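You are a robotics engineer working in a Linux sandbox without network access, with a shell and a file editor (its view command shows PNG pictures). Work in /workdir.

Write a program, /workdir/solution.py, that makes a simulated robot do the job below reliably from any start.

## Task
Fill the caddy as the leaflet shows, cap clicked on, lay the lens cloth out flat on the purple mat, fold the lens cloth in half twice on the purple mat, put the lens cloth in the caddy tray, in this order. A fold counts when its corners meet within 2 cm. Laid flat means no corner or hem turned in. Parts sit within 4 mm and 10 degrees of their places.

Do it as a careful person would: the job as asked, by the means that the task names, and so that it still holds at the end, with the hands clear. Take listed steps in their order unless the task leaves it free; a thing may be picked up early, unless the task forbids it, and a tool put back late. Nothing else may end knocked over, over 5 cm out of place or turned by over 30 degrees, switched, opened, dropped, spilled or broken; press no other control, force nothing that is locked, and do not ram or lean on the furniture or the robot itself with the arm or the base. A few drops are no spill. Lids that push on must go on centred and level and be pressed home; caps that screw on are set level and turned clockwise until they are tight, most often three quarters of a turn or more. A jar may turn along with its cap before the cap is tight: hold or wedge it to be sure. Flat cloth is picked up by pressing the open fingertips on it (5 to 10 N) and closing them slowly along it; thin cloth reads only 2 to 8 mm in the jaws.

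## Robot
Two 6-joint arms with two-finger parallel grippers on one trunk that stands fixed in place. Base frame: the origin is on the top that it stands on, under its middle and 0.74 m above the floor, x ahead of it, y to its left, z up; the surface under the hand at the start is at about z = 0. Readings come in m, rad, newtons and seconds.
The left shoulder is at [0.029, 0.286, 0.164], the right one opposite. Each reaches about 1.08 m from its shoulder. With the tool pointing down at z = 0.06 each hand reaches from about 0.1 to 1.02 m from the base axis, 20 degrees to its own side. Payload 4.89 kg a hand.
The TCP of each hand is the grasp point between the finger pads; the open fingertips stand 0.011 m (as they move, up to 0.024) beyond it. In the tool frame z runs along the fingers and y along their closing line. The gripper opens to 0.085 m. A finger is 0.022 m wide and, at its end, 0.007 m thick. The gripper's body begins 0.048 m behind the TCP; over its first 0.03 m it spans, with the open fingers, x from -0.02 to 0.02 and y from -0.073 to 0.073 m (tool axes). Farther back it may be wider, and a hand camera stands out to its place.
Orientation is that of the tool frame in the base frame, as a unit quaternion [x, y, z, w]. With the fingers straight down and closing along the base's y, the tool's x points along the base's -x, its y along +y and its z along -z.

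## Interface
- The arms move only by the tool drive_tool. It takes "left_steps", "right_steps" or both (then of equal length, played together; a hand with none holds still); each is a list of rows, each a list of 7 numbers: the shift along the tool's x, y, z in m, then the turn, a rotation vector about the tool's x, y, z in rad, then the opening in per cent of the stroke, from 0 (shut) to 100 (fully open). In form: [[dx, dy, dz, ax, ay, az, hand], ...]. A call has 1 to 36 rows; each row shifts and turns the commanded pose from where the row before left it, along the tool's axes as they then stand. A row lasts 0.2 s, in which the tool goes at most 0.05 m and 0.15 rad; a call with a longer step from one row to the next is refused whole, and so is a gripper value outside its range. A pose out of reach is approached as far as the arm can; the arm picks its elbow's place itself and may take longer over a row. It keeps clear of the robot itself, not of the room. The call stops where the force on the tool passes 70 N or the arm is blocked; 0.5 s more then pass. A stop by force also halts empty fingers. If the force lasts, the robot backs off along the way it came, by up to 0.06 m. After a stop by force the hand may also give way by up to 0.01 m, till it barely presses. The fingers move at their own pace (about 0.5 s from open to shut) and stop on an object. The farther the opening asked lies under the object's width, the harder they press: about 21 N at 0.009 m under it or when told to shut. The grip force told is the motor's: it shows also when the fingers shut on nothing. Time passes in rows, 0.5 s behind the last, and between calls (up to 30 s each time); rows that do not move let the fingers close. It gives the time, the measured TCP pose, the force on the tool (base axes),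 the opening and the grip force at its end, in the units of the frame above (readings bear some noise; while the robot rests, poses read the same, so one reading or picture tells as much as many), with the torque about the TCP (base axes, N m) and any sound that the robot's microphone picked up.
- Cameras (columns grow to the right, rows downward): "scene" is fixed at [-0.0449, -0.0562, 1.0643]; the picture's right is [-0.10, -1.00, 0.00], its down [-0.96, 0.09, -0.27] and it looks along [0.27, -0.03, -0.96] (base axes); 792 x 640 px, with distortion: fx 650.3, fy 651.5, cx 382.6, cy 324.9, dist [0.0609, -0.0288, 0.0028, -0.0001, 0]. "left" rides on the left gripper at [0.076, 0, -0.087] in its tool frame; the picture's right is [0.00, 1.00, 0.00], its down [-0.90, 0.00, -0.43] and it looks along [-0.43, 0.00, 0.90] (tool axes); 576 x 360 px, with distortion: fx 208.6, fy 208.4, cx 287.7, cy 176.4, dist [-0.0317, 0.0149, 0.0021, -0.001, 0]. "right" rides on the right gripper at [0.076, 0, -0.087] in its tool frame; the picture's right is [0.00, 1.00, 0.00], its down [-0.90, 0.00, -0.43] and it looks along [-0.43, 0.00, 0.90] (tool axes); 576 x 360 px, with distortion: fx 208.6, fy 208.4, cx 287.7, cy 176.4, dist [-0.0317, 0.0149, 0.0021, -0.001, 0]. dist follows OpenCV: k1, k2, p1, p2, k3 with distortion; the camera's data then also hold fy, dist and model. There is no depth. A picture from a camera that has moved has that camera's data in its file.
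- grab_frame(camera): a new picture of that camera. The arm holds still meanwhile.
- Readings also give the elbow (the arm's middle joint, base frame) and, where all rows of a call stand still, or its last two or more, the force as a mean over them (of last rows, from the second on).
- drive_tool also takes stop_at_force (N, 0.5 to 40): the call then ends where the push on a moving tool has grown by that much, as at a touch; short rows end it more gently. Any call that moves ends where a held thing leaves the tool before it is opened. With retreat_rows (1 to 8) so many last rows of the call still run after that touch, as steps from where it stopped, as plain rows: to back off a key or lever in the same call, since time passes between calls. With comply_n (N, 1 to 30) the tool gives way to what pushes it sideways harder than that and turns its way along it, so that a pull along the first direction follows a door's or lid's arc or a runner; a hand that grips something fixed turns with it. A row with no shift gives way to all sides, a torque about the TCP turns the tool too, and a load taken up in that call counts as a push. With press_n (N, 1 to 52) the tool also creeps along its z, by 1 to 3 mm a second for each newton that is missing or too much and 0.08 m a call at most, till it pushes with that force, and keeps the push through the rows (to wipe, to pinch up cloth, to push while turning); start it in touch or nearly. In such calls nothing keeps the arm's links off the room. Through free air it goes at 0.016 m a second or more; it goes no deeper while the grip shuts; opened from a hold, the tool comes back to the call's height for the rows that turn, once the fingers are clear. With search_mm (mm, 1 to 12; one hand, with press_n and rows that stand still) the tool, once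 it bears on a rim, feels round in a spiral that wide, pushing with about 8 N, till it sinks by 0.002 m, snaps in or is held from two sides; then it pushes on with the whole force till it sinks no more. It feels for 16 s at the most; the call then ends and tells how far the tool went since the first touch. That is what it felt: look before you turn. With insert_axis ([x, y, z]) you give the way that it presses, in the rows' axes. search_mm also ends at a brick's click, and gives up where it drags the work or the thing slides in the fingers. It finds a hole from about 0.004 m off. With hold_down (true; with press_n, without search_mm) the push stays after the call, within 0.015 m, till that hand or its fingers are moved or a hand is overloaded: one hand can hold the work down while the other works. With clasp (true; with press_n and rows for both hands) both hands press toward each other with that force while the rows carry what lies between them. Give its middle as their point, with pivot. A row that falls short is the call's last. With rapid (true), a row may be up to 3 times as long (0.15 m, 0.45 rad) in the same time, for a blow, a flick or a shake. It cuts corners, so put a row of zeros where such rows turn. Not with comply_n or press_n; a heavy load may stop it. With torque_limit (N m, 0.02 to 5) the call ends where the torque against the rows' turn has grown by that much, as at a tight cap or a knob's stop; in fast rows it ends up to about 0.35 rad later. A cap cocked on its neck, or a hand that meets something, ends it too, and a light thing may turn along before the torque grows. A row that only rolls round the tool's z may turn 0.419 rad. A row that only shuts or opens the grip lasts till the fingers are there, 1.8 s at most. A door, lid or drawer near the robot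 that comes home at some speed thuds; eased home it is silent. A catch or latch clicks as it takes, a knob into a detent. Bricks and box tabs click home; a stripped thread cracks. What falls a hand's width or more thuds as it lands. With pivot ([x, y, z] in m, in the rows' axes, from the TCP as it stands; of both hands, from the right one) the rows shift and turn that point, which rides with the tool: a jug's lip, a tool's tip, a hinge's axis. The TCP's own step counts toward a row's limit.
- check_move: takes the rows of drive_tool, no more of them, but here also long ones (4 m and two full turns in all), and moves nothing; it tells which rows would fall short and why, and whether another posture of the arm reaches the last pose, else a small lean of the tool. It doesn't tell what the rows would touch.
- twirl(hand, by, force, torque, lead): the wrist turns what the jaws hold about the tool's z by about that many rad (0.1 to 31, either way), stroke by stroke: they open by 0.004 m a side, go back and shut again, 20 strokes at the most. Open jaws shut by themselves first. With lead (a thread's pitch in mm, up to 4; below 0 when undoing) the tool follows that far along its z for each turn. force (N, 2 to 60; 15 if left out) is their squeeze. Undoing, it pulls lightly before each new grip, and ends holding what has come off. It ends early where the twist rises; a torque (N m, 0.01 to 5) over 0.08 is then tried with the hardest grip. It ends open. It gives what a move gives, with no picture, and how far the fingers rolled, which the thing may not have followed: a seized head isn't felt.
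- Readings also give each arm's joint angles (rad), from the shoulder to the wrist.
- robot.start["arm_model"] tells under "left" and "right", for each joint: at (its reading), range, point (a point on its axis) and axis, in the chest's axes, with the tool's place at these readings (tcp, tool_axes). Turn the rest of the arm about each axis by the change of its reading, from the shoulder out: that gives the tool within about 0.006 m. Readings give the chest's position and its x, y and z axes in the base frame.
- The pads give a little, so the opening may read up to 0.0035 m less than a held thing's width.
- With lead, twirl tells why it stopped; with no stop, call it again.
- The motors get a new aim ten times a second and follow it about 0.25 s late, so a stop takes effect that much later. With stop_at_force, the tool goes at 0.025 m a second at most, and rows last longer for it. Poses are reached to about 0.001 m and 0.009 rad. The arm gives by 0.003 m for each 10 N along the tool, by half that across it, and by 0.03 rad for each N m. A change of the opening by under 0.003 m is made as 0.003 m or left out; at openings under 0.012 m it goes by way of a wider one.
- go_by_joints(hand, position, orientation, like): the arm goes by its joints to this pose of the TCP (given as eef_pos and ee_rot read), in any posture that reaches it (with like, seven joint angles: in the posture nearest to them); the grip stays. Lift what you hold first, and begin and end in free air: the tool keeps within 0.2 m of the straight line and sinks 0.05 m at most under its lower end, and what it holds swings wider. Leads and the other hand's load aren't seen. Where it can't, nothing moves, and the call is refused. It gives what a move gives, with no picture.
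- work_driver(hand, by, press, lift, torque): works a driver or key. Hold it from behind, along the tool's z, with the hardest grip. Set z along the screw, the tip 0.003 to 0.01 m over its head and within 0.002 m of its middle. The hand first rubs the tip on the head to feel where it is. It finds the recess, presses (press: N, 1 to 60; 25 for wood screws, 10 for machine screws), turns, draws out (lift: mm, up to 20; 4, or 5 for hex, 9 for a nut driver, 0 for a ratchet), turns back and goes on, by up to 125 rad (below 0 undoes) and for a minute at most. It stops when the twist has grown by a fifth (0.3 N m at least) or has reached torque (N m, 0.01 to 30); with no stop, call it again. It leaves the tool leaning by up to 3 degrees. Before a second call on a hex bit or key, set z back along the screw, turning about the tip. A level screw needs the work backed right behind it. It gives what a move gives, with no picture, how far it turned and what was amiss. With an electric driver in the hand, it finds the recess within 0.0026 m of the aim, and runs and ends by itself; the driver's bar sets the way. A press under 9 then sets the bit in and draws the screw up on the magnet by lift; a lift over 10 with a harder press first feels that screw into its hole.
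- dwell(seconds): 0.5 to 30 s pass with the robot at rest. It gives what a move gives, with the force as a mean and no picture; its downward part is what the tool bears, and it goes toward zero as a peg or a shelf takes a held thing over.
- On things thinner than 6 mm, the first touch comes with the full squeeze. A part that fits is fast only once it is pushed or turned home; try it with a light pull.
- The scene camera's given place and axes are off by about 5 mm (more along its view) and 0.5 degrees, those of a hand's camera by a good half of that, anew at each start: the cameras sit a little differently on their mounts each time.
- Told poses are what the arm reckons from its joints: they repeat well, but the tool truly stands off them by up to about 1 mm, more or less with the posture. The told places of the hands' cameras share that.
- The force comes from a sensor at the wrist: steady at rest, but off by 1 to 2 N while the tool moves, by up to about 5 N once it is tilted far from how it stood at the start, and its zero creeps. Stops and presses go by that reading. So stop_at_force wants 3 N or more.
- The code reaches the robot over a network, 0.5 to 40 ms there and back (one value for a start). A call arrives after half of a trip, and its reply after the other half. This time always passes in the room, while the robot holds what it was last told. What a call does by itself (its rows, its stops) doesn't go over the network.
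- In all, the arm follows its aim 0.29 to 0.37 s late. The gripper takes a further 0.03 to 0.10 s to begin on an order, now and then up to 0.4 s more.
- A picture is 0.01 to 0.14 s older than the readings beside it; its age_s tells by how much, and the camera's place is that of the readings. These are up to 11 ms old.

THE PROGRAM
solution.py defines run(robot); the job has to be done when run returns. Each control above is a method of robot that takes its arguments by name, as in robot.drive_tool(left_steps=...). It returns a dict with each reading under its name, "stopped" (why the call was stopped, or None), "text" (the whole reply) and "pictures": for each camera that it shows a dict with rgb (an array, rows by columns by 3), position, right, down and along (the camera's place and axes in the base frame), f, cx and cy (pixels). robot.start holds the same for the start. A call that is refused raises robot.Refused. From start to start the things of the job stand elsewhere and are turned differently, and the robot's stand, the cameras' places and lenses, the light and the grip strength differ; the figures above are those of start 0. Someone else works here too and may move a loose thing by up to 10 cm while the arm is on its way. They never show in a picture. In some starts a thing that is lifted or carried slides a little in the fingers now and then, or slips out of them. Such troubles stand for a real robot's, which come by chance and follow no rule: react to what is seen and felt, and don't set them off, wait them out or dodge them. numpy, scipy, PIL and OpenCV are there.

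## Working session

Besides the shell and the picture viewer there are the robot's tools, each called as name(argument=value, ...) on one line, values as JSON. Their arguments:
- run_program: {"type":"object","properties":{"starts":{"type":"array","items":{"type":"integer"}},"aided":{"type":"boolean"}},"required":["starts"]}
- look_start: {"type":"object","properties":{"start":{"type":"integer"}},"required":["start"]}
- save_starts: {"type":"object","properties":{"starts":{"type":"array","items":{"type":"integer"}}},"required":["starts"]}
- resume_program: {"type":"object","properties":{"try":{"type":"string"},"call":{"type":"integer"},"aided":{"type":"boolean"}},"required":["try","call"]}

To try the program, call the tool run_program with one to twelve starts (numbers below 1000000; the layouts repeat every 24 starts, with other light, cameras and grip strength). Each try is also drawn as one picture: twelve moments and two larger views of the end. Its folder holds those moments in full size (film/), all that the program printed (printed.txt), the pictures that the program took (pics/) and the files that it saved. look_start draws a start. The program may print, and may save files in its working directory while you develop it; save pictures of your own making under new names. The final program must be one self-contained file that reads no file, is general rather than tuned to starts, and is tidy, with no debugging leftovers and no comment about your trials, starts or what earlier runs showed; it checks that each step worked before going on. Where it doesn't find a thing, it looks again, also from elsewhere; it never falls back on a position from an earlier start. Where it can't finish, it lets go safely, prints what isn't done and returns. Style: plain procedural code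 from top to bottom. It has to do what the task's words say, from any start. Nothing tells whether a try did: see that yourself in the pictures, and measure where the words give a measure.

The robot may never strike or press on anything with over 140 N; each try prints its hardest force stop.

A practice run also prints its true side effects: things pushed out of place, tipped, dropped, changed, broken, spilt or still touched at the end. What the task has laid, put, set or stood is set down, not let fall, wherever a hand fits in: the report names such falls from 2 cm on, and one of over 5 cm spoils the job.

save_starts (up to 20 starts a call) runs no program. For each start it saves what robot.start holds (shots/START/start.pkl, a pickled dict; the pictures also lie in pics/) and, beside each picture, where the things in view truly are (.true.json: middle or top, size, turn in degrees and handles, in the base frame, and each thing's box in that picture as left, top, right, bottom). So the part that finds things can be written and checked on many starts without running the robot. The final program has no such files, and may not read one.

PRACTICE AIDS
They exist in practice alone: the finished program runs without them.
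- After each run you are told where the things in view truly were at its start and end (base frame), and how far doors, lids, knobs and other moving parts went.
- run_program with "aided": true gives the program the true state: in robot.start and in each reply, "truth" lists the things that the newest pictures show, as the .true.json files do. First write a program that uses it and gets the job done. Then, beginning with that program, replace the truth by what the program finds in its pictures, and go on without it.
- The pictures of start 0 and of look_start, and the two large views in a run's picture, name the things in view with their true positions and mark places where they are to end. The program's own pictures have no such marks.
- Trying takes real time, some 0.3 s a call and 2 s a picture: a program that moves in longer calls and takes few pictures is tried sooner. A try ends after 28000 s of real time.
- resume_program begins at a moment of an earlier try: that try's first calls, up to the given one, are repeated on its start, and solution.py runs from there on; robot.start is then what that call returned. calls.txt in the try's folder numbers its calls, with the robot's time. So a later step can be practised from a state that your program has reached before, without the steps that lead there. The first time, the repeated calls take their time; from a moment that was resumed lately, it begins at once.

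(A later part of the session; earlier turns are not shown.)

```bash
cd /workdir && cat src/cloth.py
```

```text
# ---------------------------------------------------------------- seeing the cloth

SIDE_SEEN = 0.266       # between neighbouring corners of the flat cloth's outline, which rounds them a little
DIAGONAL_SEEN = 0.376
FLAT_AREA = 0.0725
STEP = 0.002            # spacing of the points of an outline


def cloth_outline(pic, z=0.004):
    """The cloth's outline in plan, anticlockwise and evenly spaced, or None."""
    grid = plan_grid(on_mat(-0.08, 0.0), (0.42, 0.5), 0.001)
    mask = largest(from_above(pic, cv2.GaussianBlur(yellow(pic), (0, 0), 0.7), grid, z) > 0.5)
    if mask.sum() < 2000:
        return None
    line = ndimage.gaussian_filter1d(outline_of(mask, grid), 1.5, axis=0, mode="wrap")
    line = line if area_of(line) > 0 else line[::-1]
    run = np.append(0, np.cumsum(np.linalg.norm(np.diff(line, axis=0, append=line[:1]), axis=1)))
    even = np.arange(0, run[-1], STEP)
    return np.stack([np.interp(even, run[:-1], line[:, k], period=run[-1]) for k in (0, 1)], -1)


def area_of(line):
    following = np.roll(line, -1, 0)
    return float(np.sum(line[:, 0] * following[:, 1] - line[:, 1] * following[:, 0]) / 2)


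def tips_of(line):
    """The outline's convex corners: their indices and inner angles."""
    back, ahead = (np.roll(line, k * 15, 0) - np.roll(line, k * 3, 0) for k in (1, -1))
    angle = (np.arctan2(back[:, 1], back[:, 0]) - np.arctan2(ahead[:, 1], ahead[:, 0])) % (2 * np.pi)
    a, b = np.roll(line, 10, 0) - line, np.roll(line, -10, 0) - line
    sharp = (np.arctan2(a[:, 1], a[:, 0]) - np.arctan2(b[:, 1], b[:, 0])) % (2 * np.pi)
    peaks = np.flatnonzero((sharp == ndimage.minimum_filter1d(sharp, 21, mode="wrap")) & (sharp < 2.6))
    return {i: angle[i] for i in peaks}


def corners_of(line):
    """The corners of a box-like outline: near right, far right, far left, near left."""
    turn = wrap(4 * np.radians(cv2.minAreaRect(line.astype(np.float32))[2])) / 4
    return np.array([line[np.argmax(line @ way(turn + k))] for k in np.radians([-135, -45, 45, 135])])


def inside(line, points):
    contour = line.astype(np.float32)
    return np.array([cv2.pointPolygonTest(contour, (float(x), float(y)), False) > 0 for x, y in points])


def over_mat(points, margin=0.0):
    own = placed(np.array([0, 0, -S["mat"][2]]), np.asarray(points) - S["mat"][:2])
    return np.all(np.abs(own) < S["mat"][3:5] / 2 - margin, axis=-1)


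def stand_by(hand):
    return pose([*on_mat(0.08, 0.38 * SIDE[hand]), 0.3], -1.57 if hand == "left" else 0.0)


def raised(hand, z):
    return at_height(here(hand), max(z, here(hand)[2]))


def view_cloth():
    """With both hands off it, the cloth's outline as seen from above the mat."""
    drive({"left": [raised("left", 0.16), stand_by("left")],
           "right": [raised("right", 0.16), pose([*on_mat(-0.01, 0.0), 0.36], 0.0)]}, grip=STROKE)
    line = cloth_outline(look("right"))
    debug_view(line)
    return line


def find_heap():
    """The cloth's outline from close above it, wherever on the table it lies."""
    park("left")
    for dx, dy, z, heading in ((-0.1, 0.17, 0.25, 2.3), (0.0, 0.0, 0.36, 0.0), (0.1, 0.25, 0.36, 0.0), (0.1, -0.25, 0.36, 0.0)):
        travel("right", pose([*on_mat(dx, dy), z], heading), 0.2, grip=STROKE)
        line = cloth_outline(look("right"), 0.012)
        if line is None:
            continue
        for heading in (2.6, 1.6, 0.0):
            above = pose([*(line.mean(0) + [0.06, -0.01] if heading else line.mean(0) + [0.03, 0.0]), 0.2], heading)
            if not shortfall({"right": route_to("right", above, 0.2)}):
                travel("right", above, 0.2)
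                closer = cloth_outline(look("right"), 0.012)
                return line if closer is None else closer
        return line
    raise Trouble("the lens cloth was not found")


# ---------------------------------------------------------------- holding the cloth

TOUCH = 0.026           # height of the TCP when the shut fingertips touch the mat
PINCH = 0.04            # opening from which the fingers gather a ridge of cloth


def has_cloth(hand):
    return width(hand) > 0.0008


def has_room(q, opening):
    """Whether the hand at this pose clears the parts, its camera over the mat where it would be low."""
    camera = q[:2] - 0.1 * way(q[3])
    return hand_clearance(q, opening) > 0.006 and over_mat(camera, -0.05)


def approach(goals):
    return {h: [raised(h, 0.14), at_height(q, 0.14), q] for h, q in goals.items()}


def come_over(goals, opening):
    drive({h: route[:2] for h, route in approach(goals).items()}, grip=opening)


def press_down(hands, newtons=6):
    """Let the fingertips sink till they bear on what is under them."""
    for _ in range(3):
        still(hands, {h: [S["grip"][h]] * 4 for h in hands}, press_n=newtons)
        if all(force(h)[2] > newtons / 2 for h in hands):
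            return


def pinch(goals, opening=PINCH, tries=3):
    """Press the open fingertips on the cloth and shut them; a hand that stays empty tries again, wider."""
    for _ in range(tries):
        hands = list(goals)
        drive({h: [at_height(q, q[2] + 0.03), at_height(q, q[2] + 0.004)] for h, q in goals.items()}, grip=opening)
        press_down(hands)
        still(hands, [0.0] * 2, press_n=6)
        drive({h: [shifted(h, [0, 0, 0.02])] for h in hands}, hold=1)
        say("pinch")
        goals = {h: q for h, q in goals.items() if not has_cloth(h)}
        if not goals:
            return True
        opening += 0.008
    return False


def release(hands):
    """Open the fingers and rise."""
    still(hands, [0.03] * 2)
    drive({h: [shifted(h, [0, 0, 0.008])] for h in hands})
    drive({h: [shifted(h, [0, 0, 0.03]), at_height(here(h), 0.14)] for h in hands}, grip=0.04)


def move_pair(*stands, **options):
    """Lead both hands through the stands; if the cloth leaves one of them, they still go on to the last."""
    reply = drive({h: [stand[h] for stand in stands] for h in HANDS}, **options)
    if "left the tool" in (reply["stopped"] or "") and "stop_at_force" not in options:
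        reply = drive({h: [stands[-1][h]] for h in HANDS}, **options)
    return reply


def play(tracks, openings, **options):
    """Lead the hands through their poses, one to a row, while the fingers follow the openings."""
    S["grip"].update({h: openings[-1] for h in tracks})
    return note(S["robot"].drive_tool(**{h + "_steps": rows_between(h, t, openings) for h, t in tracks.items()}, **options))


def on_fingertip(point, heading, inward, lean, opening, offset):
    """The pose, fingers leaning inward, that has this point at the fingertips, offset inward from their middle."""
    q = pose(point, heading, lean * inward)
    q[:3] -= offset * np.append(np.cos(lean) * inward, np.sin(lean)) + (0.024 - 1.5 * opening ** 2) * axes_of(q)[:, 2]
    return q


def on_outer_finger(point, heading, inward, lean, opening):
    return on_fingertip(point, heading, inward, lean, opening, -opening / 2 - 0.007)


def good_footing(line, xy, heading, opening):
    """Whether both fingertips come down on the cloth, and on one level: the mat's edge is a step."""
    marks = [placed(np.array([*xy, heading]), [[s, side * (opening / 2 + t)] for s in (-0.009, -0.003, 0.003, 0.009) for t in (0.0, 0.005)])
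             for side in (-1, 1)]
    return (all(inside(line, mark).mean() >= 0.6 for mark in marks)
            and all(len({over_mat(mark, margin).any() for mark in marks}) == 1 for margin in (-0.003, 0.003)))


def beside_tip(line, tip, sense):
    """A pinch on the edge that leaves this tip in the given sense, as near to the tip as there is footing."""
    for run in range(14, 40, 2):
        a, b = (line[(tip + sense * k) % len(line)] for k in (run - 11, run + 13))
        inward = sense * across(unit(b - a))
        for depth in (0.007, 0.012):
            spot = (a + b) / 2 + depth * inward
            if good_footing(line, spot, angle_of(inward), PINCH):
                return pose([*spot, TOUCH], angle_of(-inward))
    return None


def flipped(q, half_turns):
    return q + np.array([0, 0, 0, np.pi * half_turns, 0, 0])


def missed_before(xy):
    return sum(dist(xy, spot) < 0.015 for spot in S["missed"])


# ---------------------------------------------------------------- laying the cloth flat

def draw_out():
    """Pinch the heap beside one of its tips, let it hang, and draw it out as a tail over the mat."""
    for _ in range(3):
        line = find_heap()
        pinches = [(angle, beside_tip(line, tip, sense)) for tip, angle in tips_of(line).items() for sense in (1, -1)]
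        options = [(angle - 8 * q[0] + 3 * missed_before(q[:2]), flipped(q, k)) for angle, q in pinches if q is not None for k in (0, 1)]
        for _, q in sorted(options, key=lambda option: option[0]):
            if (abs(roll_of("right", q)) < ROLL_RANGE - 0.1 and hand_clearance(q, PINCH) > 0.006
                    and not shortfall({"right": route_to("right", q, 0.14)})):
                travel("right", at_height(q, 0.14), grip=PINCH)
                if pinch({"right": q}, tries=2):
                    go("right", at_height(here("right"), 0.44))
                    go("right", pose([*on_mat(0.0, 0.24), 0.44], 0.0), hold=2)
                    go("right", pose([*on_mat(-0.03, -0.13), TOUCH + 0.008], 0.0), step=0.035)
                    release(["right"])
                    travel("left", stand_by("left"), 0.3)
                    S["trail"], S["missed"] = np.array([0.0, 1.0]), []
                    return
                S["missed"].append(q[:2])
                release(["right"])
                break
    raise Trouble("the lens cloth could not be picked up")


def edge_options(line):
    """Pairs of the outline's tips, best first: the more they look like the ends of one hem, the better."""
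    tips, options = tips_of(line), []
    for i, first in tips.items():
        for j, second in tips.items():
            length = dist(line[i], line[j])
            arc = np.roll(line, -i, 0)[:(j - i) % len(line) + 1]
            if not 0.17 < length < 0.31 or len(arc) * STEP > 1.6 * length:
                continue
            bulge = np.abs((arc - line[i]) @ across(unit(line[i] - line[j]))).max()
            behind = sorted((line @ S["trail"]).max() - line[[i, j]] @ S["trail"])
            options.append((abs(SIDE_SEEN - length) / 0.02 + bulge / 0.012 + (abs(first - 1.57) + abs(second - 1.57)) / 0.5
                            + behind[0] / 0.015 + behind[1] / 0.15, i, j))
    return sorted(options)


def plan_spread(line):
    """Pinches for both hands at the ends of an edge, and the sense in which to lay the cloth; or None."""
    plans = []
    for cost, i, j in edge_options(line)[:6]:
        ends = [beside_tip(line, i, 1), beside_tip(line, j, -1)]
        if any(q is None for q in ends) or dist(ends[0][:2], ends[1][:2]) < 0.14:
            continue
        for order, sense in ((ends, -1), (ends[::-1], 1)):
            turn = wrap(angle_of(order[0][:2] - order[1][:2]) - np.pi / 2)
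            for flips in ((0, 0), (0, 1), (1, 0), (1, 1)):
                goals = {h: flipped(q, k) for h, q, k in zip(HANDS, order, flips)}
                laid = {h: pose([*on_mat(0.12 * sense, 0.02 + 0.11 * SIDE[h]), TOUCH], q[3] - turn) for h, q in goals.items()}
                roll = max(max(abs(roll_of(h, q) - t * turn) for t in (0, 1)) for h, q in goals.items())
                if abs(turn) < 1.9 and roll < ROLL_RANGE - 0.15 and all(hand_clearance(q, PINCH) > 0.006 for q in [*goals.values(), *laid.values()]):
                    plans.append((cost + 0.3 * abs(turn) + 0.3 * sum(flips) + 3 * sum(missed_before(q[:2]) for q in ends)
                                  + sum(not has_room(q, PINCH) for q in [*goals.values(), *laid.values()]), goals, sense))
    for cost, goals, sense in sorted(plans, key=lambda plan: plan[0])[:16]:
        if not shortfall(approach(goals)):
            log("plan %.1f" % cost, sense)
            return goals, sense
    return None


def spread(goals, sense):
    """Lift the cloth by the ends of an edge, draw it taut, and lay it down trailing over the mat."""
    come_over(goals, PINCH)
    if not pinch(goals):
        S["missed"] += [q[:2] for h, q in goals.items() if not has_cloth(h)]
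        drive({h: [shifted(h, [0, 0, -0.015])] for h in HANDS})
        return release(HANDS)
    a, b = here("left")[:2], here("right")[:2]
    span, turn = dist(a, b), wrap(angle_of(a - b) - np.pi / 2)
    headings = {h: here(h)[3] - turn for h in HANDS}

    def stand(middle, z, span, turn=S["mat"][2]):
        return {h: pose([*(middle + SIDE[h] * span / 2 * way(np.pi / 2 + turn)), z], headings[h] + turn) for h in HANDS}

    start, over = on_mat(-0.16 * sense, 0.02), ((a + b) / 2 + on_mat(0.0, 0.02)) / 2
    move_pair(stand(over, 0.2, span, turn * 0.8), stand((over + start) / 2, 0.33, span - 0.005, turn * 0.4),
              stand(start, 0.33, span - 0.01), hold=2)
    say("taut", move_pair(stand(start, 0.33, 0.4), step=0.004, stop_at_force=3.0))
    span = dist(here("left")[:2], here("right")[:2]) - 0.007 if all(has_cloth(h) for h in HANDS) else 0.2
    y = max(0.015, span / 2 - 0.11)
    move_pair(stand(start, 0.33, span))
    lay_variant(stand, start, span, sense, y)
    S["trail"], S["missed"] = np.array([-sense, 0.0]), []


def draw_along(plans, opening, newtons):
    """Press the fingertips on the cloth and draw them along it, by the handiest of these plans; False if none is possible.

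    A plan gives each hand's pose and shift."""
    def cost(plan):
        (left, _), (right, _) = plan["left"], plan["right"]
        return (right[1] - left[1] + 0.02 * (abs(roll_of("left", left)) + abs(roll_of("right", right)))
                + (not has_room(left, opening)) + (not has_room(right, opening)))

    for plan in sorted(plans, key=cost):
        goals = {h: q for h, (q, _) in plan.items()}
        if cost(plan) < 0.8 and not shortfall(approach(goals)):
            come_over(goals, opening)
            move_pair({h: at_height(q, q[2] + 0.004) for h, q in goals.items()})
            press_down(HANDS, newtons)
            move_pair({h: shifted(h, [*shift, 0.0]) for h, (_, shift) in plan.items()}, step=0.004, press_n=newtons)
            move_pair({h: shifted(h, [0, 0, 0.008]) for h in HANDS}, {h: shifted(h, [0, 0, 0.05]) for h in HANDS})
            say("drawn")
            return True
    return False


def lacks_of(c):
    """By how much each pair of corners lies closer together than on the flat cloth."""
    return {(i, j): (DIAGONAL_SEEN if j == i + 2 else SIDE_SEEN) - dist(c[i], c[j]) for i in range(4) for j in range(i + 1, 4)}


def stretch(line):
    """Draw apart, each under one fingertip, the two corners that lie most too close together."""
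    c = corners_of(line)
    lacks = lacks_of(c)
    for pair in sorted(lacks, key=lacks.get, reverse=True)[:2]:
        u = unit(c[pair[1]] - c[pair[0]])
        ends = [(c[k] + 0.016 * unit(c.mean(0) - c[k]), inward) for k, inward in zip(pair, (u, -u))]
        plans = [{h: (on_outer_finger(at(spot, 0.004), angle_of(inward) + turn, inward, 0.12, PINCH), inward)
                  for h, (spot, inward), turn in zip(HANDS, order, turns)}
                 for order in (ends, ends[::-1]) for turns in product((-np.pi / 2, np.pi / 2), repeat=2)]
        home = (on_mat(-0.005, 0.015) - c.mean(0)) * (not over_mat(c, 0.005).all())
        if draw_along([{h: (q, home - (0.6 * max(lacks[pair], 0.0) + 0.005) * inward) for h, (q, inward) in plan.items()} for plan in plans],
                      PINCH, S["variant_n"]):
            return True
    return False


def lies_flat(line):
    c = corners_of(line)
    return area_of(line) > 0.98 * FLAT_AREA and max(lacks_of(c).values()) < 0.008 and over_mat(c).all()


def lay_flat():
    """Spread and stretch the cloth till its outline is the whole square; gives that outline."""
    stretches, idle = 0, 0
    for _ in range(40):
        line = view_cloth()
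        if line is None or over_mat(line).mean() < 0.5 or idle > 2:
            draw_out()
            idle = 0
        elif lies_flat(line):
            return line
        elif (stretches < 5 and area_of(line) > 0.84 * FLAT_AREA and max(lacks_of(corners_of(line)).values()) < 0.045
              and stretch(line)):
            stretches += 1
        elif plan := plan_spread(line):
            spread(*plan)
            stretches, idle = 0, idle + 1 if S["missed"] else 0
        else:
            draw_out()
        debug_time()
    raise Trouble("the lens cloth could not be laid flat")
```

```bash
cd /workdir && cat src/fold.py src/dbg.py
```

```text
# ---------------------------------------------------------------- folding

HALF = 0.137            # width of the cloth folded evenly, as it is seen from its open edge
STRIP = 0.012           # the lower layer is left this much longer, so that it can be pinched


def crossing(line, a, b):
    """Where the straight line from a to b meets the outline at its two ends."""
    u = unit(b - a)
    s = (line[np.abs((line - a) @ across(u)) < 0.015] - a) @ u
    return [a + u * np.median(s[half]) for half in (s < np.mean(s), s >= np.mean(s))]


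def view_edge(spot, inward):
    """A slanting picture of the cloth's edge at this spot, from outside."""
    drive({"left": [raised("left", 0.16), stand_by("left")], "right": [raised("right", 0.16)] * 2}, grip=STROKE)
    travel("right", pose([*(spot + 0.045 * inward), 0.1], angle_of(inward), 0.3 * inward), 0.14)
    return look("right")


def hem_inset(pic, spot, inward):
    """How far inside the edge at this spot an upper layer's hem casts its line of shadow, or None."""
    depths, run = np.arange(-0.012, 0.06, 0.0005), np.arange(-0.024, 0.025, 0.002)
    r, g, _ = channels(pic, 0.5)
    mask, darkest, inset = yellow(pic), 0.08, None
    for slope in np.arange(-0.2, 0.21, 0.05):
        grid = spot + (depths[:, None, None] + slope * run[:, None]) * inward + run[:, None] * across(inward)
        light = np.log(from_above(pic, r + g, grid, 0.004) + 1).mean(1)
        cloth = from_above(pic, mask, grid, 0.004).mean(1) > 0.5
        shadow = (ndimage.grey_closing(light, 11) - light) * (np.cumsum(cloth) > 4)
        if shadow.max() > darkest:
            darkest, inset = shadow.max(), depths[shadow.argmax()] - depths[cloth.argmax()]
    return inset


def carry_and_lay(crease, drag):
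    """Lift the cloth by its fold line, and lay it down trailing so that the line ends at that place."""
    held = {h: here(h) for h in HANDS}
    a, b = (q[:2] for q in held.values())
    turn = wrap(2 * (angle_of(across(drag)) - angle_of(a - b))) / 2
    spin = np.array([0, 0, turn])

    def stand(back, z):
        return {h: pose([*(crease - back * drag + placed(spin, q[:2] - (a + b) / 2)), z], q[3] + turn, placed(spin, q[4:]))
                for h, q in held.items()}

    move_pair({h: at_height(q, 0.17) for h, q in held.items()}, stand(0.17, 0.17), step=0.02, hold=2)
    say("hang")
    move_pair(stand(0.17, 0.15), stand(0.02, 0.05), stand(0.0, TOUCH + 0.005), step=0.015)
    say("laid")
    release(HANDS)


def fold_on(goals, opening, crease, drag):
    """Pinch both ends of a fold line and fold the cloth on it; tells whether both hands got hold."""
    come_over(goals, opening)
    if not pinch(goals, opening, 2):
        drive({h: [shifted(h, [0, 0, -0.015])] for h in HANDS})
        release(HANDS)
        return False
    snap("left", "held"); snap("right", "held"); say("held")
    carry_and_lay(crease, drag)
    return True


def first_fold(line):
    """Fold the flat cloth on the line between the middles of its side hems, the crease toward the robot."""
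    c = corners_of(line)
    ends = dict(zip(("right", "left"), crossing(line, (c[0] + c[1]) / 2, (c[2] + c[3]) / 2)))
    u = unit(ends["left"] - ends["right"])
    goals = {h: pose([*(ends[h] - SIDE[h] * 0.011 * u), TOUCH], angle_of(-u)) for h in HANDS}
    return fold_on(goals, 0.036, on_mat(-0.075, 0.02), way(S["mat"][2] + np.pi))


def set_strip():
    """Slide the upper layer till an even strip of the lower one shows at the open edge; gives the outline, or None."""
    inward = way(S["mat"][2] + np.pi)
    edge = on_mat(0.055, 0.02)
    for _ in range(6):
        pic = view_edge(edge, inward)
        line = cloth_outline(pic)
        if line is None:
            return None
        c = corners_of(line)
        if not (0.25 < dist(c[1], c[2]) < 0.3 and 0.033 < area_of(line) < 0.046):
            return None
        edge, inward = (c[1] + c[2]) / 2, across(unit(c[2] - c[1]))
        sections = [crossing(line, spot, spot + inward) for spot in (edge + side * 0.075 * across(inward) for side in (1, -1))]
        strips = [hem_inset(pic, hem, inward) or min(0.0, 2 * (HALF - dist(hem, crease))) for hem, crease in sections]
        log("strips", np.round(1000 * np.array(strips), 1), "widths", [round(1000 * dist(*s), 1) for s in sections]); say("strip")
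        if -0.002 < np.mean(strips) - STRIP < 0.003 and abs(strips[0] - strips[1]) < 0.005:
            return line
        pulls = np.clip(1.25 * (STRIP - np.array(strips)), -0.025, 0.025)
        spots = [crease - 0.04 * inward if np.mean(pulls) > 0 else hem + (strip + 0.025) * inward
                 for (hem, crease), strip in zip(sections, strips)]
        plan = {h: (pose([*spot, TOUCH + 0.002], angle_of(-inward)), pull * inward) for h, spot, pull in zip(("right", "left"), spots, pulls)}
        if not draw_along([plan], 0.03, 3):
            return None
    return None


def leaning_on(spot, inward, lean):
    """The pose, camera outward and fingers leaning inward, at which the fingertips' outer ends touch the spot."""
    reach = 0.011 * np.cos(lean) - 0.023 * np.sin(lean)
    return pose([*(spot + reach * inward), TOUCH + 0.002], angle_of(inward), lean * inward)


def second_fold(line):
    """Fold the doubled cloth across, held by its crease and by the lower layer's strip; the new crease toward the caddy."""
    c = corners_of(line)
    middle, inward = (c[1] + c[2]) / 2, across(unit(c[2] - c[1]))
    hem, crease = crossing(line, middle, middle + inward)
    lean, out = debug_variant()
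    goals = {"left": leaning_on(hem - out * inward, inward, lean), "right": leaning_on(crease - 0.01 * inward, -inward, 0.2)}
    travel("right", at_height(goals["right"], 0.14), 0.14)
    return fold_on(goals, 0.036, on_mat(-0.02, -0.06), way(S["mat"][2] - np.pi / 2))


# ---------------------------------------------------------------- into the tray

def grip_crease(hand, edge, inward, heading):
    """Hold the folded cloth down with one finger and sweep its crease up against that one with the other."""
    def stand(z, opening):
        lean = min(0.3, np.arcsin(0.005 / (opening + 0.007)))
        return on_fingertip(at(edge + 0.024 * inward, z), heading, inward, lean, opening, opening / 2)

    travel(hand, stand(0.011, 0.036), 0.14, grip=0.036)
    press_down([hand], 4)
    z = here(hand)[2] - stand(0.0, 0.036)[2]
    openings = [0.036, 0.032, 0.028, 0.024, 0.02, 0.016, 0.012, 0.012]
    play({hand: [stand(z, opening) for opening in openings[1:]]}, openings[:-1])
    go(hand, stand(z, 0.006), grip=0.0, hold=1)
    go(hand, shifted(hand, [0, 0, 0.02]), hold=1)
    say("gripped")
    return has_cloth(hand)


def into_tray(line):
    """Draw the folded cloth by its last crease over the caddy's rim and into the tray."""
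    c = corners_of(line)
    edge, far = crossing(line, (c[0] + c[1]) / 2, (c[2] + c[3]) / 2)
    inward = unit(far - edge)
    tray, along = placed(S["caddy"], TRAY), way(S["caddy"][2] + np.pi / 2)
    for hand, flip in (("right", 0), ("right", 1), ("left", 1), ("left", 0)):
        heading, final = angle_of(-across(inward)) + np.pi * flip, S["caddy"][2] + np.pi * flip
        route = [pose([*(edge - 0.02 * inward), 0.06], heading), pose([*(tray + 0.11 * along), 0.075], final),
                 pose([*(tray - 0.05 * along), 0.065], final), pose([*(tray - 0.058 * along), TOUCH + 0.008], final)]
        park(OTHER[hand])
        if not shortfall({hand: route_to(hand, route[0], 0.14) + route[1:]}):
            break
    else:
        raise Trouble("the caddy tray is out of reach")
    if grip_crease(hand, edge, inward, heading):
        snap(hand, "grip")
        go(hand, *route, step=0.012)
        say("in tray")
    release([hand])
import time as _time, pickle as _pickle
_T0 = _time.time()
_N = {'brush': 'dust brush', 'tube': 'swab tube', 'bottle': 'mist bottle', 'cap': 'mist bottle cap'}
_TR = {}
def log(*a):
    with open("log.txt", "a") as f: print(*a, file=f)
def T(name):
    return _TR.get(_N.get(name, name))
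def keep(p, cam, tag, truth=None):
    S["n"] = S.get("n", 0) + 1
    _pickle.dump(({**p, "gain": S["gain"].get(cam, np.ones(3, np.float32)), "mount": S["mount"].get(cam)}, truth, {k: v for k, v in S["last"].items() if k not in ("pictures", "truth", "text", "arm_model")}), open("v%03d_%s_%s.pkl" % (S["n"], cam, tag or ""), "wb"))
def snap(cam, tag=None):
    S["tag"] = tag
    return look(cam) if cam != "scene" else S["robot"].grab_frame(camera=cam)["pictures"][cam]
class _Robot:
    def __init__(self, robot):
        self.r = robot; self.start = robot.start; self.Refused = robot.Refused; self.calls = 0
        for t in robot.start.get("truth", []): _TR[t["name"]] = t
    def __getattr__(self, name):
        def call(**k):
            r = getattr(self.r, name)(**k); self.calls += 1
            for t in r.get("truth", []): _TR[t["name"]] = t
            if name == "grab_frame":
                p = r["pictures"][k["camera"]]
                if k["camera"] not in S["gain"] and k["camera"] != "scene": S["gain"][k["camera"]] = grey_gain(p)
                keep(p, k["camera"], S.pop("tag", None) or __import__("sys")._getframe(3).f_code.co_name, r.get("truth"))
            elif name == "check_move":
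                if "fall short" in r["text"]: log("  check:", r["text"][:150].replace("\n", " "))
            else:
                snd = [l for l in r["text"].split("\n") if "sound" in l.lower() or "heard" in l.lower()]
                if snd or (r.get("stopped") and "stop_at_force" not in k): log("  #%d t=%.0f STOP" % (self.calls, r["time_s"]), str(r.get("stopped"))[:160], snd)
            return r
        return call
def restore():
    S.update(_pickle.loads(__import__("base64").b64decode(_STATE))); S["robot"].calls = _CALL0
def say(tag, r=None):
    _pickle.dump({k: v for k, v in S.items() if k not in ("robot", "last", "views", "n", "cloth", "grip")}, open("state_%d.pkl" % S["robot"].calls, "wb"))
    c = T("lens cloth") if S.get("cloth_log") else None
    f = lambda v: " ".join("%.0f" % (1000 * x) for x in v)
    log("[%s] #%d t=%.0f/%.0f" % (tag, S["robot"].calls, S["last"]["time_s"], _time.time() - _T0), " | ".join("%s %s h%.1f w%.1f" % (h[0], f(here(h)[:3]), here(h)[3], 1000 * width(h)) for h in HANDS if abs(here(h)[1]) < 0.85), ((r or {}).get("stopped") or "")[:70],
        ("C " + ", ".join(f(k) for k in c["own_corners"]) + " open %.2f top %.0f" % (c["lies_open"], 1000 * c["top_z"])) if c else "")
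def debug_part(name, old, place):
    t = T(name)
    if t is None or place is None: return log("part", name, old, place)
    h = [k for k in HANDS if abs(here(k)[1]) < 0.85][0]
    u = way(here(h)[3]); e = place[:2] - t["centre"][:2]
    log("part", name, "survey err", np.round(1000 * (old[:2] - t["centre"][:2]), 1), "close err along %.1f across %.1f" % (1000 * e @ u, 1000 * e @ across(u)), "yaw %.1f" % (np.degrees(place[2]) - t["yaw"]) if name == "brush" else "")


class _Enough(Exception): pass
def debug_view(line):
    say("view")
    if line is not None:
        c = corners_of(line); log("   area %.3f" % (area_of(line) / FLAT_AREA), "lacks", [int(round(1000 * v)) for v in lacks_of(c).values()])
def debug_time():
    if S["last"]["time_s"] > S.get("limit", 1e9): raise _Enough()
def debug_variant():
    V = [(0.3, 0.002), (0.3, -0.002), (0.45, 0.0)]
    S["variant"] = (S.get("variant", int(1e4 * abs(S["mat"][2]) * 7)) + 1) % len(V); log("VARIANT", V[S["variant"]])
    return V[S["variant"]]
def spread_of():
    c = np.array(T("lens cloth")["own_corners"])[:, :2]
    return 1000 * max(dist(a, b) for a in c for b in c)
```

run_program(starts=[0,3,4,7,8,13,15,21,22,23], aided=true)

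```text
start 0: the program ran to its end; ended at 528 s after 286 calls; force stops 0; side effects: none; picture: runs/035_start0/film.png
truly, at the start (base frame, m): dust brush middle [0.181, 0.175, 0.007], turned -47.0 degrees; swab tube middle [0.405, 0.244, 0.036], turned -176.0 degrees; mist bottle middle [0.513, 0.146, 0.05], turned 71.0 degrees; mist bottle cap middle [0.371, 0.2, 0.013], turned 46.0 degrees; lens cloth middle [0.011, 0.238, 0.018], its own corners [[0.106, 0.191, 0.001], [0.103, 0.261, 0.008], [-0.064, 0.255, 0.001], [-0.033, 0.135, 0.001]], 28% lying open; purple mat top [0.33, -0.04, 0.002], turned -90.0 degrees; caddy tray top [0.272, -0.332, 0.004], turned -90.0 degrees; leaflet middle [0.592, -0.363, 0.133], turned -90.0 degrees; cleaning caddy middle [0.3, -0.332, 0.01], turned -90.0 degrees; thumb nut middle [0.435, 0.44, 0.009], turned -90.0 degrees; top pad middle [0.37, 0.415, 0.006], turned -90.0 degrees
truly, at the end (base frame, m): dust brush middle [0.181, 0.175, 0.007], turned -47.0 degrees; swab tube middle [0.405, 0.244, 0.036], turned -176.0 degrees; mist bottle middle [0.513, 0.146, 0.05], turned 71.0 degrees; mist bottle cap middle [0.371, 0.2, 0.013], turned 46.0 degrees; lens cloth middle [0.311, 0.037, 0.008], its own corners [[0.24, 0.058, 0.003], [0.181, -0.021, 0.013], [0.299, 0.198, 0.001], [0.469, 0.065, 0.003]], 56% lying open; purple mat top [0.33, -0.04, 0.002], turned -90.0 degrees; caddy tray top [0.272, -0.332, 0.004], turned -90.0 degrees; top pad middle [0.37, 0.415, 0.006], turned -90.0 degrees; thumb nut middle [0.435, 0.44, 0.009], turned -90.0 degrees; thumb nut middle [0.435, 0.492, 0.009], turned -90.0 degrees; pressure plate middle [0.245, 0.43, 0.02], turned -90.0 degrees; thumb nut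 middle [0.435, 0.544, 0.009], turned -90.0 degrees; new screen middle [0.37, 0.558, 0.01], turned -90.0 degrees; thumb nut middle [0.435, 0.596, 0.009], turned -90.0 degrees; leaflet middle [0.587, 0.63, 0.133], turned -90.0 degrees; press base middle [0.25, 0.63, 0.035], turned -90.0 degrees

start 3: the program ran to its end; ended at 527 s after 299 calls; force stops 1, the hardest at 70 N; side effects: none; picture: runs/035_start3/film.png
truly, at the start (base frame, m): dust brush middle [0.438, 0.175, 0.007], turned -121.0 degrees; swab tube middle [0.224, 0.145, 0.036], turned 155.0 degrees; mist bottle middle [0.3, 0.14, 0.05], turned 97.0 degrees; mist bottle cap middle [0.162, 0.276, 0.013], turned -120.0 degrees; lens cloth middle [0.086, 0.16, 0.017], its own corners [[0.177, 0.115, 0.001], [0.164, 0.2, 0.015], [0.027, 0.153, 0.001], [0.049, 0.06, 0.001]], 26% lying open; purple mat top [0.38, -0.09, 0.002], turned -90.0 degrees; caddy tray top [0.322, -0.382, 0.004], turned -90.0 degrees; leaflet middle [0.645, -0.45, 0.133], turned -90.0 degrees; cleaning caddy middle [0.35, -0.382, 0.01], turned -90.0 degrees; thumb nut middle [0.485, 0.39, 0.009], turned -90.0 degrees; top pad middle [0.42, 0.365, 0.006], turned -90.0 degrees; thumb nut middle [0.485, 0.442, 0.009], turned -90.0 degrees
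truly, at the end (base frame, m): dust brush middle [0.438, 0.175, 0.007], turned -121.0 degrees; swab tube middle [0.224, 0.145, 0.036], turned 155.0 degrees; mist bottle middle [0.3, 0.14, 0.05], turned 97.0 degrees; mist bottle cap middle [0.162, 0.276, 0.013], turned -120.0 degrees; lens cloth middle [0.377, -0.067, 0.006], its own corners [[0.505, 0.07, 0.003], [0.253, 0.054, 0.003], [0.242, -0.203, 0.006], [0.511, -0.199, 0.009]], 90% lying open; purple mat top [0.38, -0.09, 0.002], turned -90.0 degrees; caddy tray top [0.322, -0.382, 0.004], turned -90.0 degrees; top pad middle [0.42, 0.365, 0.006], turned -90.0 degrees; thumb nut middle [0.485, 0.39, 0.009], turned -90.0 degrees; thumb nut middle [0.485, 0.442, 0.009], turned -90.0 degrees; pressure plate middle [0.295, 0.38, 0.02], turned -90.0 degrees; thumb nut middle [0.485, 0.494, 0.009], turned -90.0 degrees; new screen middle [0.42, 0.508, 0.01], turned -90.0 degrees; thumb nut middle [0.485, 0.546, 0.009], turned -90.0 degrees; leaflet middle [0.637, 0.58, 0.133], turned -90.0 degrees; press base middle [0.3, 0.58, 0.035], turned -90.0 degrees

start 4: the program ran to its end; ended at 508 s after 265 calls; force stops 0; side effects: none; picture: runs/035_start4/film.png
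truly, at the start (base frame, m): dust brush middle [0.309, 0.276, 0.007], turned -20.0 degrees; swab tube middle [0.421, 0.169, 0.036], turned 30.0 degrees; mist bottle middle [0.323, 0.207, 0.05], turned 117.0 degrees; mist bottle cap middle [0.106, 0.075, 0.013], turned 49.0 degrees; lens cloth middle [0.071, 0.216, 0.016], its own corners [[0.171, 0.173, 0.001], [0.157, 0.248, 0.02], [0.004, 0.217, 0.001], [0.045, 0.117, 0.001]], 27% lying open; purple mat top [0.33, -0.04, 0.002], turned -90.0 degrees; caddy tray top [0.272, -0.332, 0.004], turned -90.0 degrees; leaflet middle [0.586, -0.383, 0.133], turned -92.0 degrees; thumb nut middle [0.435, 0.44, 0.009], turned -90.0 degrees; cleaning caddy middle [0.3, -0.332, 0.01], turned -90.0 degrees; top pad middle [0.37, 0.415, 0.006], turned -90.0 degrees; thumb nut middle [0.435, 0.492, 0.009], turned -90.0 degrees; leaflet middle [0.587, 0.63, 0.133], turned -90.0 degrees; thumb nut middle [0.435, 0.544, 0.009], turned -90.0 degrees
truly, at the end (base frame, m): dust brush middle [0.309, 0.276, 0.007], turned -20.0 degrees; swab tube middle [0.421, 0.169, 0.036], turned 30.0 degrees; mist bottle middle [0.323, 0.207, 0.05], turned 117.0 degrees; mist bottle cap middle [0.106, 0.075, 0.013], turned 49.0 degrees; lens cloth middle [0.326, -0.023, 0.007], its own corners [[0.191, 0.106, 0.005], [0.204, -0.149, 0.004], [0.454, -0.127, 0.004], [0.454, 0.088, 0.003]], 83% lying open; purple mat top [0.33, -0.04, 0.002], turned -90.0 degrees; caddy tray top [0.272, -0.332, 0.004], turned -90.0 degrees; top pad middle [0.37, 0.415, 0.006], turned -90.0 degrees; thumb nut middle [0.435, 0.44, 0.009], turned -90.0 degrees; thumb nut middle [0.435, 0.492, 0.009], turned -90.0 degrees; pressure plate middle [0.245, 0.43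, 0.02], turned -90.0 degrees; thumb nut middle [0.435, 0.544, 0.009], turned -90.0 degrees; new screen middle [0.37, 0.558, 0.01], turned -90.0 degrees; thumb nut middle [0.435, 0.596, 0.009], turned -90.0 degrees; leaflet middle [0.587, 0.63, 0.133], turned -90.0 degrees; press base middle [0.25, 0.63, 0.035], turned -90.0 degrees

start 7: the program ran to its end; ended at 511 s after 286 calls; force stops 1, the hardest at 70 N; side effects: none; picture: runs/035_start7/film.png
truly, at the start (base frame, m): dust brush middle [0.336, 0.219, 0.007], turned 73.0 degrees; swab tube middle [0.362, 0.296, 0.036], turned -179.0 degrees; mist bottle middle [0.514, 0.205, 0.05], turned 80.0 degrees; mist bottle cap middle [0.201, 0.287, 0.013], turned -64.0 degrees; lens cloth middle [0.127, 0.214, 0.018], its own corners [[0.221, 0.205, 0.003], [0.188, 0.278, 0.009], [0.057, 0.189, 0.001], [0.146, 0.104, 0.001]], 25% lying open; purple mat top [0.38, 0.01, 0.002], turned -90.0 degrees; caddy tray top [0.322, -0.282, 0.004], turned -90.0 degrees; thumb nut middle [0.485, 0.49, 0.009], turned -90.0 degrees; top pad middle [0.42, 0.465, 0.006], turned -90.0 degrees; leaflet middle [0.643, -0.336, 0.133], turned -91.0 degrees; thumb nut middle [0.485, 0.542, 0.009], turned -90.0 degrees; thumb nut middle [0.485, 0.594, 0.009], turned -90.0 degrees; cleaning caddy middle [0.35, -0.282, 0.01], turned -90.0 degrees; pressure plate middle [0.295, 0.48, 0.02], turned -90.0 degrees; new screen middle [0.42, 0.608, 0.01], turned -90.0 degrees; leaflet middle [0.637, 0.68, 0.133], turned -90.0 degrees
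truly, at the end (base frame, m): dust brush middle [0.336, 0.22, 0.007], turned 75.0 degrees; swab tube middle [0.362, 0.296, 0.036], turned -179.0 degrees; mist bottle middle [0.516, 0.247, 0.015], turned -2.0 degrees; mist bottle cap middle [0.206, 0.288, 0.013], turned -59.0 degrees; lens cloth middle [0.403, 0.023, 0.007], its own corners [[0.289, -0.126, 0.017], [0.261, 0.139, 0.003], [0.532, 0.155, 0.003], [0.536, -0.07, 0.016]], 86% lying open; purple mat top [0.38, 0.01, 0.002], turned -90.0 degrees; caddy tray top [0.322, -0.282, 0.004], turned -90.0 degrees; top pad middle [0.42, 0.465, 0.006], turned -90.0 degrees; thumb nut middle [0.485, 0.49, 0.009], turned -90.0 degrees; thumb nut middle [0.485, 0.542, 0.009], turned -90.0 degrees; pressure plate middle [0.295, 0.48, 0.02], turned -90.0 degrees; thumb nut middle [0.485, 0.594, 0.009], turned -90.0 degrees; new screen middle [0.42, 0.608, 0.01], turned -90.0 degrees; thumb nut middle [0.485, 0.646, 0.009], turned -90.0 degrees; leaflet middle [0.637, 0.68, 0.133], turned -90.0 degrees; press base middle [0.3, 0.68, 0.035], turned -90.0 degrees

start 8: the program ran to its end; ended at 499 s after 264 calls; force stops 1, the hardest at 70 N; side effects: none; picture: runs/035_start8/film.png
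truly, at the start (base frame, m): dust brush middle [0.219, 0.277, 0.007], turned -157.0 degrees; swab tube middle [0.55, 0.202, 0.036], turned 57.0 degrees; mist bottle middle [0.41, 0.315, 0.05], turned 62.0 degrees; mist bottle cap middle [0.568, 0.134, 0.013], turned 86.0 degrees; lens cloth middle [0.047, 0.223, 0.016], its own corners [[0.146, 0.215, 0.012], [0.112, 0.288, 0.007], [-0.013, 0.198, 0.001], [0.048, 0.111, 0.001]], 27% lying open; purple mat top [0.38, 0.01, 0.002], turned -90.0 degrees; caddy tray top [0.322, -0.282, 0.004], turned -90.0 degrees; leaflet middle [0.635, -0.342, 0.133], turned -92.0 degrees; thumb nut middle [0.485, 0.49, 0.009], turned -90.0 degrees; top pad middle [0.42, 0.465, 0.006], turned -90.0 degrees; cleaning caddy middle [0.35, -0.282, 0.01], turned -90.0 degrees; thumb nut middle [0.485, 0.542, 0.009], turned -90.0 degrees; pressure plate middle [0.295, 0.48, 0.02], turned -90.0 degrees
truly, at the end (base frame, m): dust brush middle [0.219, 0.277, 0.007], turned -157.0 degrees; swab tube middle [0.55, 0.202, 0.036], turned 57.0 degrees; mist bottle middle [0.41, 0.315, 0.05], turned 62.0 degrees; mist bottle cap middle [0.559, 0.137, 0.013], turned 82.0 degrees; lens cloth middle [0.378, 0.027, 0.007], its own corners [[0.494, -0.082, 0.017], [0.249, -0.09, 0.003], [0.236, 0.141, 0.003], [0.508, 0.151, 0.003]], 80% lying open; purple mat top [0.38, 0.01, 0.002], turned -90.0 degrees; caddy tray top [0.322, -0.282, 0.004], turned -90.0 degrees; top pad middle [0.42, 0.465, 0.006], turned -90.0 degrees; thumb nut middle [0.485, 0.49, 0.009], turned -90.0 degrees; thumb nut middle [0.485, 0.542, 0.009], turned -90.0 degrees; pressure plate middle [0.295, 0.48, 0.02], turned -90.0 degrees; thumb nut middle [0.485, 0.594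, 0.009], turned -90.0 degrees; new screen middle [0.42, 0.608, 0.01], turned -90.0 degrees; thumb nut middle [0.485, 0.646, 0.009], turned -90.0 degrees; leaflet middle [0.637, 0.68, 0.133], turned -90.0 degrees; press base middle [0.3, 0.68, 0.035], turned -90.0 degrees

start 13: the program ran to its end; ended at 480 s after 268 calls; force stops 0; side effects: none; picture: runs/035_start13/film.png
truly, at the start (base frame, m): dust brush middle [0.601, 0.299, 0.007], turned 33.0 degrees; swab tube middle [0.399, 0.284, 0.036], turned 16.0 degrees; mist bottle middle [0.251, 0.243, 0.05], turned 100.0 degrees; mist bottle cap middle [0.323, 0.232, 0.013], turned 168.0 degrees; lens cloth middle [0.09, 0.184, 0.017], its own corners [[0.184, 0.16, 0.006], [0.163, 0.239, 0.011], [0.002, 0.163, 0.001], [0.094, 0.082, 0.001]], 26% lying open; purple mat top [0.38, 0.01, 0.002], turned -90.0 degrees; caddy tray top [0.322, -0.282, 0.004], turned -90.0 degrees; leaflet middle [0.645, -0.35, 0.133], turned -90.0 degrees; thumb nut middle [0.485, 0.49, 0.009], turned -90.0 degrees; cleaning caddy middle [0.35, -0.282, 0.01], turned -90.0 degrees; thumb nut middle [0.485, 0.542, 0.009], turned -90.0 degrees; top pad middle [0.42, 0.465, 0.006], turned -90.0 degrees; leaflet middle [0.637, 0.68, 0.133], turned -90.0 degrees; thumb nut middle [0.485, 0.594, 0.009], turned -90.0 degrees; new screen middle [0.42, 0.608, 0.01], turned -90.0 degrees; thumb nut middle [0.485, 0.646, 0.009], turned -90.0 degrees
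truly, at the end (base frame, m): dust brush middle [0.601, 0.299, 0.007], turned 33.0 degrees; swab tube middle [0.399, 0.284, 0.036], turned 16.0 degrees; mist bottle middle [0.251, 0.243, 0.05], turned 100.0 degrees; mist bottle cap middle [0.323, 0.232, 0.013], turned 168.0 degrees; lens cloth middle [0.381, 0.03, 0.007], its own corners [[0.249, 0.165, 0.003], [0.25, -0.093, 0.003], [0.514, -0.098, 0.005], [0.507, 0.153, 0.007]], 88% lying open; purple mat top [0.38, 0.01, 0.002], turned -90.0 degrees; caddy tray top [0.322, -0.282, 0.004], turned -90.0 degrees; top pad middle [0.42, 0.465, 0.006], turned -90.0 degrees; thumb nut middle [0.485, 0.49, 0.009], turned -90.0 degrees; thumb nut middle [0.485, 0.542, 0.009], turned -90.0 degrees; pressure plate middle [0.295, 0.48, 0.02], turned -90.0 degrees; thumb nut middle [0.485, 0.594, 0.009], turned -90.0 degrees; new screen middle [0.42, 0.608, 0.01], turned -90.0 degrees; thumb nut middle [0.485, 0.646, 0.009], turned -90.0 degrees; leaflet middle [0.637, 0.68, 0.133], turned -90.0 degrees; press base middle [0.3, 0.68, 0.035], turned -90.0 degrees

start 15: the program ran to its end; ended at 521 s after 286 calls; force stops 0; side effects: none; picture: runs/035_start15/film.png
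truly, at the start (base frame, m): dust brush middle [0.338, 0.159, 0.007], turned 53.0 degrees; swab tube middle [0.27, 0.143, 0.036], turned -68.0 degrees; mist bottle middle [0.238, 0.249, 0.05], turned 18.0 degrees; mist bottle cap middle [0.534, 0.135, 0.013], turned -153.0 degrees; lens cloth middle [0.079, 0.145, 0.017], its own corners [[0.166, 0.117, 0.013], [0.152, 0.198, 0.012], [0.021, 0.116, 0.001], [0.094, 0.04, 0.001]], 26% lying open; purple mat top [0.38, -0.09, 0.002], turned -90.0 degrees; caddy tray top [0.322, -0.382, 0.004], turned -90.0 degrees; leaflet middle [0.64, -0.435, 0.133], turned -92.0 degrees; cleaning caddy middle [0.35, -0.382, 0.01], turned -90.0 degrees; thumb nut middle [0.485, 0.39, 0.009], turned -90.0 degrees; top pad middle [0.42, 0.365, 0.006], turned -90.0 degrees; thumb nut middle [0.485, 0.442, 0.009], turned -90.0 degrees; thumb nut middle [0.485, 0.494, 0.009], turned -90.0 degrees
truly, at the end (base frame, m): dust brush middle [0.338, 0.159, 0.007], turned 53.0 degrees; swab tube middle [0.27, 0.143, 0.036], turned -68.0 degrees; mist bottle middle [0.238, 0.249, 0.05], turned 18.0 degrees; mist bottle cap middle [0.534, 0.135, 0.013], turned -153.0 degrees; lens cloth middle [0.378, -0.088, 0.005], its own corners [[0.509, -0.205, 0.003], [0.516, 0.039, 0.009], [0.247, 0.052, 0.012], [0.247, -0.222, 0.003]], 93% lying open; purple mat top [0.38, -0.09, 0.002], turned -90.0 degrees; caddy tray top [0.322, -0.382, 0.004], turned -90.0 degrees; top pad middle [0.42, 0.365, 0.006], turned -90.0 degrees; thumb nut middle [0.485, 0.39, 0.009], turned -90.0 degrees; thumb nut middle [0.485, 0.442, 0.009], turned -90.0 degrees; pressure plate middle [0.295, 0.38, 0.02], turned -90.0 degrees; thumb nut middle [0.485, 0.494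, 0.009], turned -90.0 degrees; new screen middle [0.42, 0.508, 0.01], turned -90.0 degrees; thumb nut middle [0.485, 0.546, 0.009], turned -90.0 degrees; leaflet middle [0.637, 0.58, 0.133], turned -90.0 degrees; press base middle [0.3, 0.58, 0.035], turned -90.0 degrees

start 21: the program ran to its end; ended at 534 s after 290 calls; force stops 0; side effects: none; picture: runs/035_start21/film.png
truly, at the start (base frame, m): dust brush middle [0.44, 0.226, 0.007], turned -168.0 degrees; mist bottle middle [0.261, 0.211, 0.05], turned -100.0 degrees; mist bottle cap middle [0.331, 0.323, 0.013], turned -149.0 degrees; purple mat top [0.38, 0.01, 0.002], turned -90.0 degrees; caddy tray top [0.322, -0.282, 0.004], turned -90.0 degrees; leaflet middle [0.639, -0.349, 0.133], turned -91.0 degrees; cleaning caddy middle [0.35, -0.282, 0.01], turned -90.0 degrees; thumb nut middle [0.485, 0.49, 0.009], turned -90.0 degrees; top pad middle [0.42, 0.465, 0.006], turned -90.0 degrees; thumb nut middle [0.485, 0.542, 0.009], turned -90.0 degrees; leaflet middle [0.637, 0.68, 0.133], turned -90.0 degrees; thumb nut middle [0.485, 0.594, 0.009], turned -90.0 degrees; thumb nut middle [0.485, 0.646, 0.009], turned -90.0 degrees; new screen middle [0.42, 0.608, 0.01], turned -90.0 degrees
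truly, at the end (base frame, m): dust brush middle [0.44, 0.226, 0.007], turned -168.0 degrees; swab tube middle [0.162, 0.272, 0.036], turned -132.0 degrees; mist bottle middle [0.261, 0.224, 0.05], turned -99.0 degrees; mist bottle cap middle [0.331, 0.323, 0.013], turned -149.0 degrees; lens cloth middle [0.351, 0.091, 0.009], its own corners [[0.423, 0.118, 0.021], [0.197, 0.087, 0.001], [0.423, 0.122, 0.003], [0.509, 0.074, 0.003]], 42% lying open; purple mat top [0.38, 0.01, 0.002], turned -90.0 degrees; caddy tray top [0.322, -0.282, 0.004], turned -90.0 degrees; top pad middle [0.42, 0.465, 0.006], turned -90.0 degrees; thumb nut middle [0.485, 0.49, 0.009], turned -90.0 degrees; thumb nut middle [0.485, 0.542, 0.009], turned -90.0 degrees; pressure plate middle [0.295, 0.48, 0.02], turned -90.0 degrees; thumb nut middle [0.485, 0.594, 0.009], turned -90.0 degrees; new screen middle [0.42, 0.608, 0.01], turned -90.0 degrees; thumb nut middle [0.485, 0.646, 0.009], turned -90.0 degrees; leaflet middle [0.637, 0.68, 0.133], turned -90.0 degrees; press base middle [0.3, 0.68, 0.035], turned -90.0 degrees

start 22: the program ran to its end; ended at 498 s after 268 calls; force stops 1, the hardest at 70 N; side effects: none; picture: runs/035_start22/film.png
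truly, at the start (base frame, m): dust brush middle [0.579, 0.037, 0.007], turned 24.0 degrees; swab tube middle [0.263, 0.242, 0.036], turned -68.0 degrees; mist bottle middle [0.355, 0.227, 0.05], turned -18.0 degrees; mist bottle cap middle [0.301, 0.172, 0.013], turned -91.0 degrees; lens cloth middle [-0.017, 0.222, 0.019], its own corners [[0.069, 0.181, 0.011], [0.06, 0.261, 0.013], [-0.069, 0.207, 0.001], [-0.043, 0.114, 0.001]], 23% lying open; purple mat top [0.33, -0.04, 0.002], turned -90.0 degrees; caddy tray top [0.272, -0.332, 0.004], turned -90.0 degrees; leaflet middle [0.595, -0.4, 0.133], turned -90.0 degrees; cleaning caddy middle [0.3, -0.332, 0.01], turned -90.0 degrees; thumb nut middle [0.435, 0.44, 0.009], turned -90.0 degrees; leaflet middle [0.587, 0.63, 0.133], turned -90.0 degrees; thumb nut middle [0.435, 0.492, 0.009], turned -90.0 degrees; top pad middle [0.37, 0.415, 0.006], turned -90.0 degrees
truly, at the end (base frame, m): dust brush middle [0.579, 0.037, 0.007], turned 24.0 degrees; swab tube middle [0.263, 0.242, 0.036], turned -68.0 degrees; mist bottle middle [0.355, 0.227, 0.05], turned -18.0 degrees; mist bottle cap middle [0.301, 0.172, 0.013], turned -91.0 degrees; lens cloth middle [0.328, -0.026, 0.006], its own corners [[0.195, 0.066, 0.003], [0.202, -0.145, 0.003], [0.459, -0.163, 0.009], [0.458, 0.108, 0.003]], 89% lying open; purple mat top [0.33, -0.04, 0.002], turned -90.0 degrees; caddy tray top [0.272, -0.332, 0.004], turned -90.0 degrees; top pad middle [0.37, 0.415, 0.006], turned -90.0 degrees; thumb nut middle [0.435, 0.44, 0.009], turned -90.0 degrees; thumb nut middle [0.435, 0.492, 0.009], turned -90.0 degrees; pressure plate middle [0.245, 0.43, 0.02], turned -90.0 degrees; thumb nut middle [0.435, 0.544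, 0.009], turned -90.0 degrees; new screen middle [0.37, 0.558, 0.01], turned -90.0 degrees; thumb nut middle [0.435, 0.596, 0.009], turned -90.0 degrees; leaflet middle [0.587, 0.63, 0.133], turned -90.0 degrees; press base middle [0.25, 0.63, 0.035], turned -90.0 degrees

start 23: the program ran to its end; ended at 483 s after 273 calls; force stops 0; side effects: none; picture: runs/035_start23/film.png
truly, at the start (base frame, m): dust brush middle [0.355, 0.248, 0.007], turned 11.0 degrees; swab tube middle [0.207, 0.269, 0.036], turned 143.0 degrees; mist bottle middle [0.496, 0.237, 0.05], turned -105.0 degrees; mist bottle cap middle [0.198, 0.085, 0.013], turned -64.0 degrees; lens cloth middle [0.029, 0.191, 0.017], its own corners [[0.113, 0.158, 0.001], [0.106, 0.236, 0.013], [-0.036, 0.191, 0.001], [0.008, 0.082, 0.001]], 25% lying open; purple mat top [0.38, -0.04, 0.002], turned -90.0 degrees; caddy tray top [0.322, -0.332, 0.004], turned -90.0 degrees; leaflet middle [0.645, -0.4, 0.133], turned -90.0 degrees; thumb nut middle [0.485, 0.44, 0.009], turned -90.0 degrees; cleaning caddy middle [0.35, -0.332, 0.01], turned -90.0 degrees; top pad middle [0.42, 0.415, 0.006], turned -90.0 degrees; thumb nut middle [0.485, 0.492, 0.009], turned -90.0 degrees; thumb nut middle [0.485, 0.544, 0.009], turned -90.0 degrees; leaflet middle [0.636, 0.63, 0.133], turned -90.0 degrees
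truly, at the end (base frame, m): dust brush middle [0.355, 0.248, 0.007], turned 11.0 degrees; swab tube middle [0.207, 0.269, 0.036], turned 143.0 degrees; mist bottle middle [0.496, 0.237, 0.05], turned -105.0 degrees; mist bottle cap middle [0.285, 0.173, 0.012], turned -32.0 degrees; lens cloth middle [0.36, 0.076, 0.011], its own corners [[0.331, 0.142, 0.003], [0.5, 0.121, 0.003], [0.29, 0.117, 0.006], [0.214, 0.039, 0.026]], 43% lying open; purple mat top [0.38, -0.04, 0.002], turned -90.0 degrees; caddy tray top [0.322, -0.332, 0.004], turned -90.0 degrees; top pad middle [0.42, 0.415, 0.006], turned -90.0 degrees; thumb nut middle [0.485, 0.44, 0.009], turned -90.0 degrees; thumb nut middle [0.485, 0.492, 0.009], turned -90.0 degrees; pressure plate middle [0.295, 0.43, 0.02], turned -90.0 degrees; thumb nut middle [0.485, 0.544, 0.009], turned -90.0 degrees; new screen middle [0.42, 0.558, 0.01], turned -90.0 degrees; thumb nut middle [0.485, 0.596, 0.009], turned -90.0 degrees; leaflet middle [0.636, 0.63, 0.133], turned -90.0 degrees; press base middle [0.3, 0.63, 0.035], turned -90.0 degrees
```

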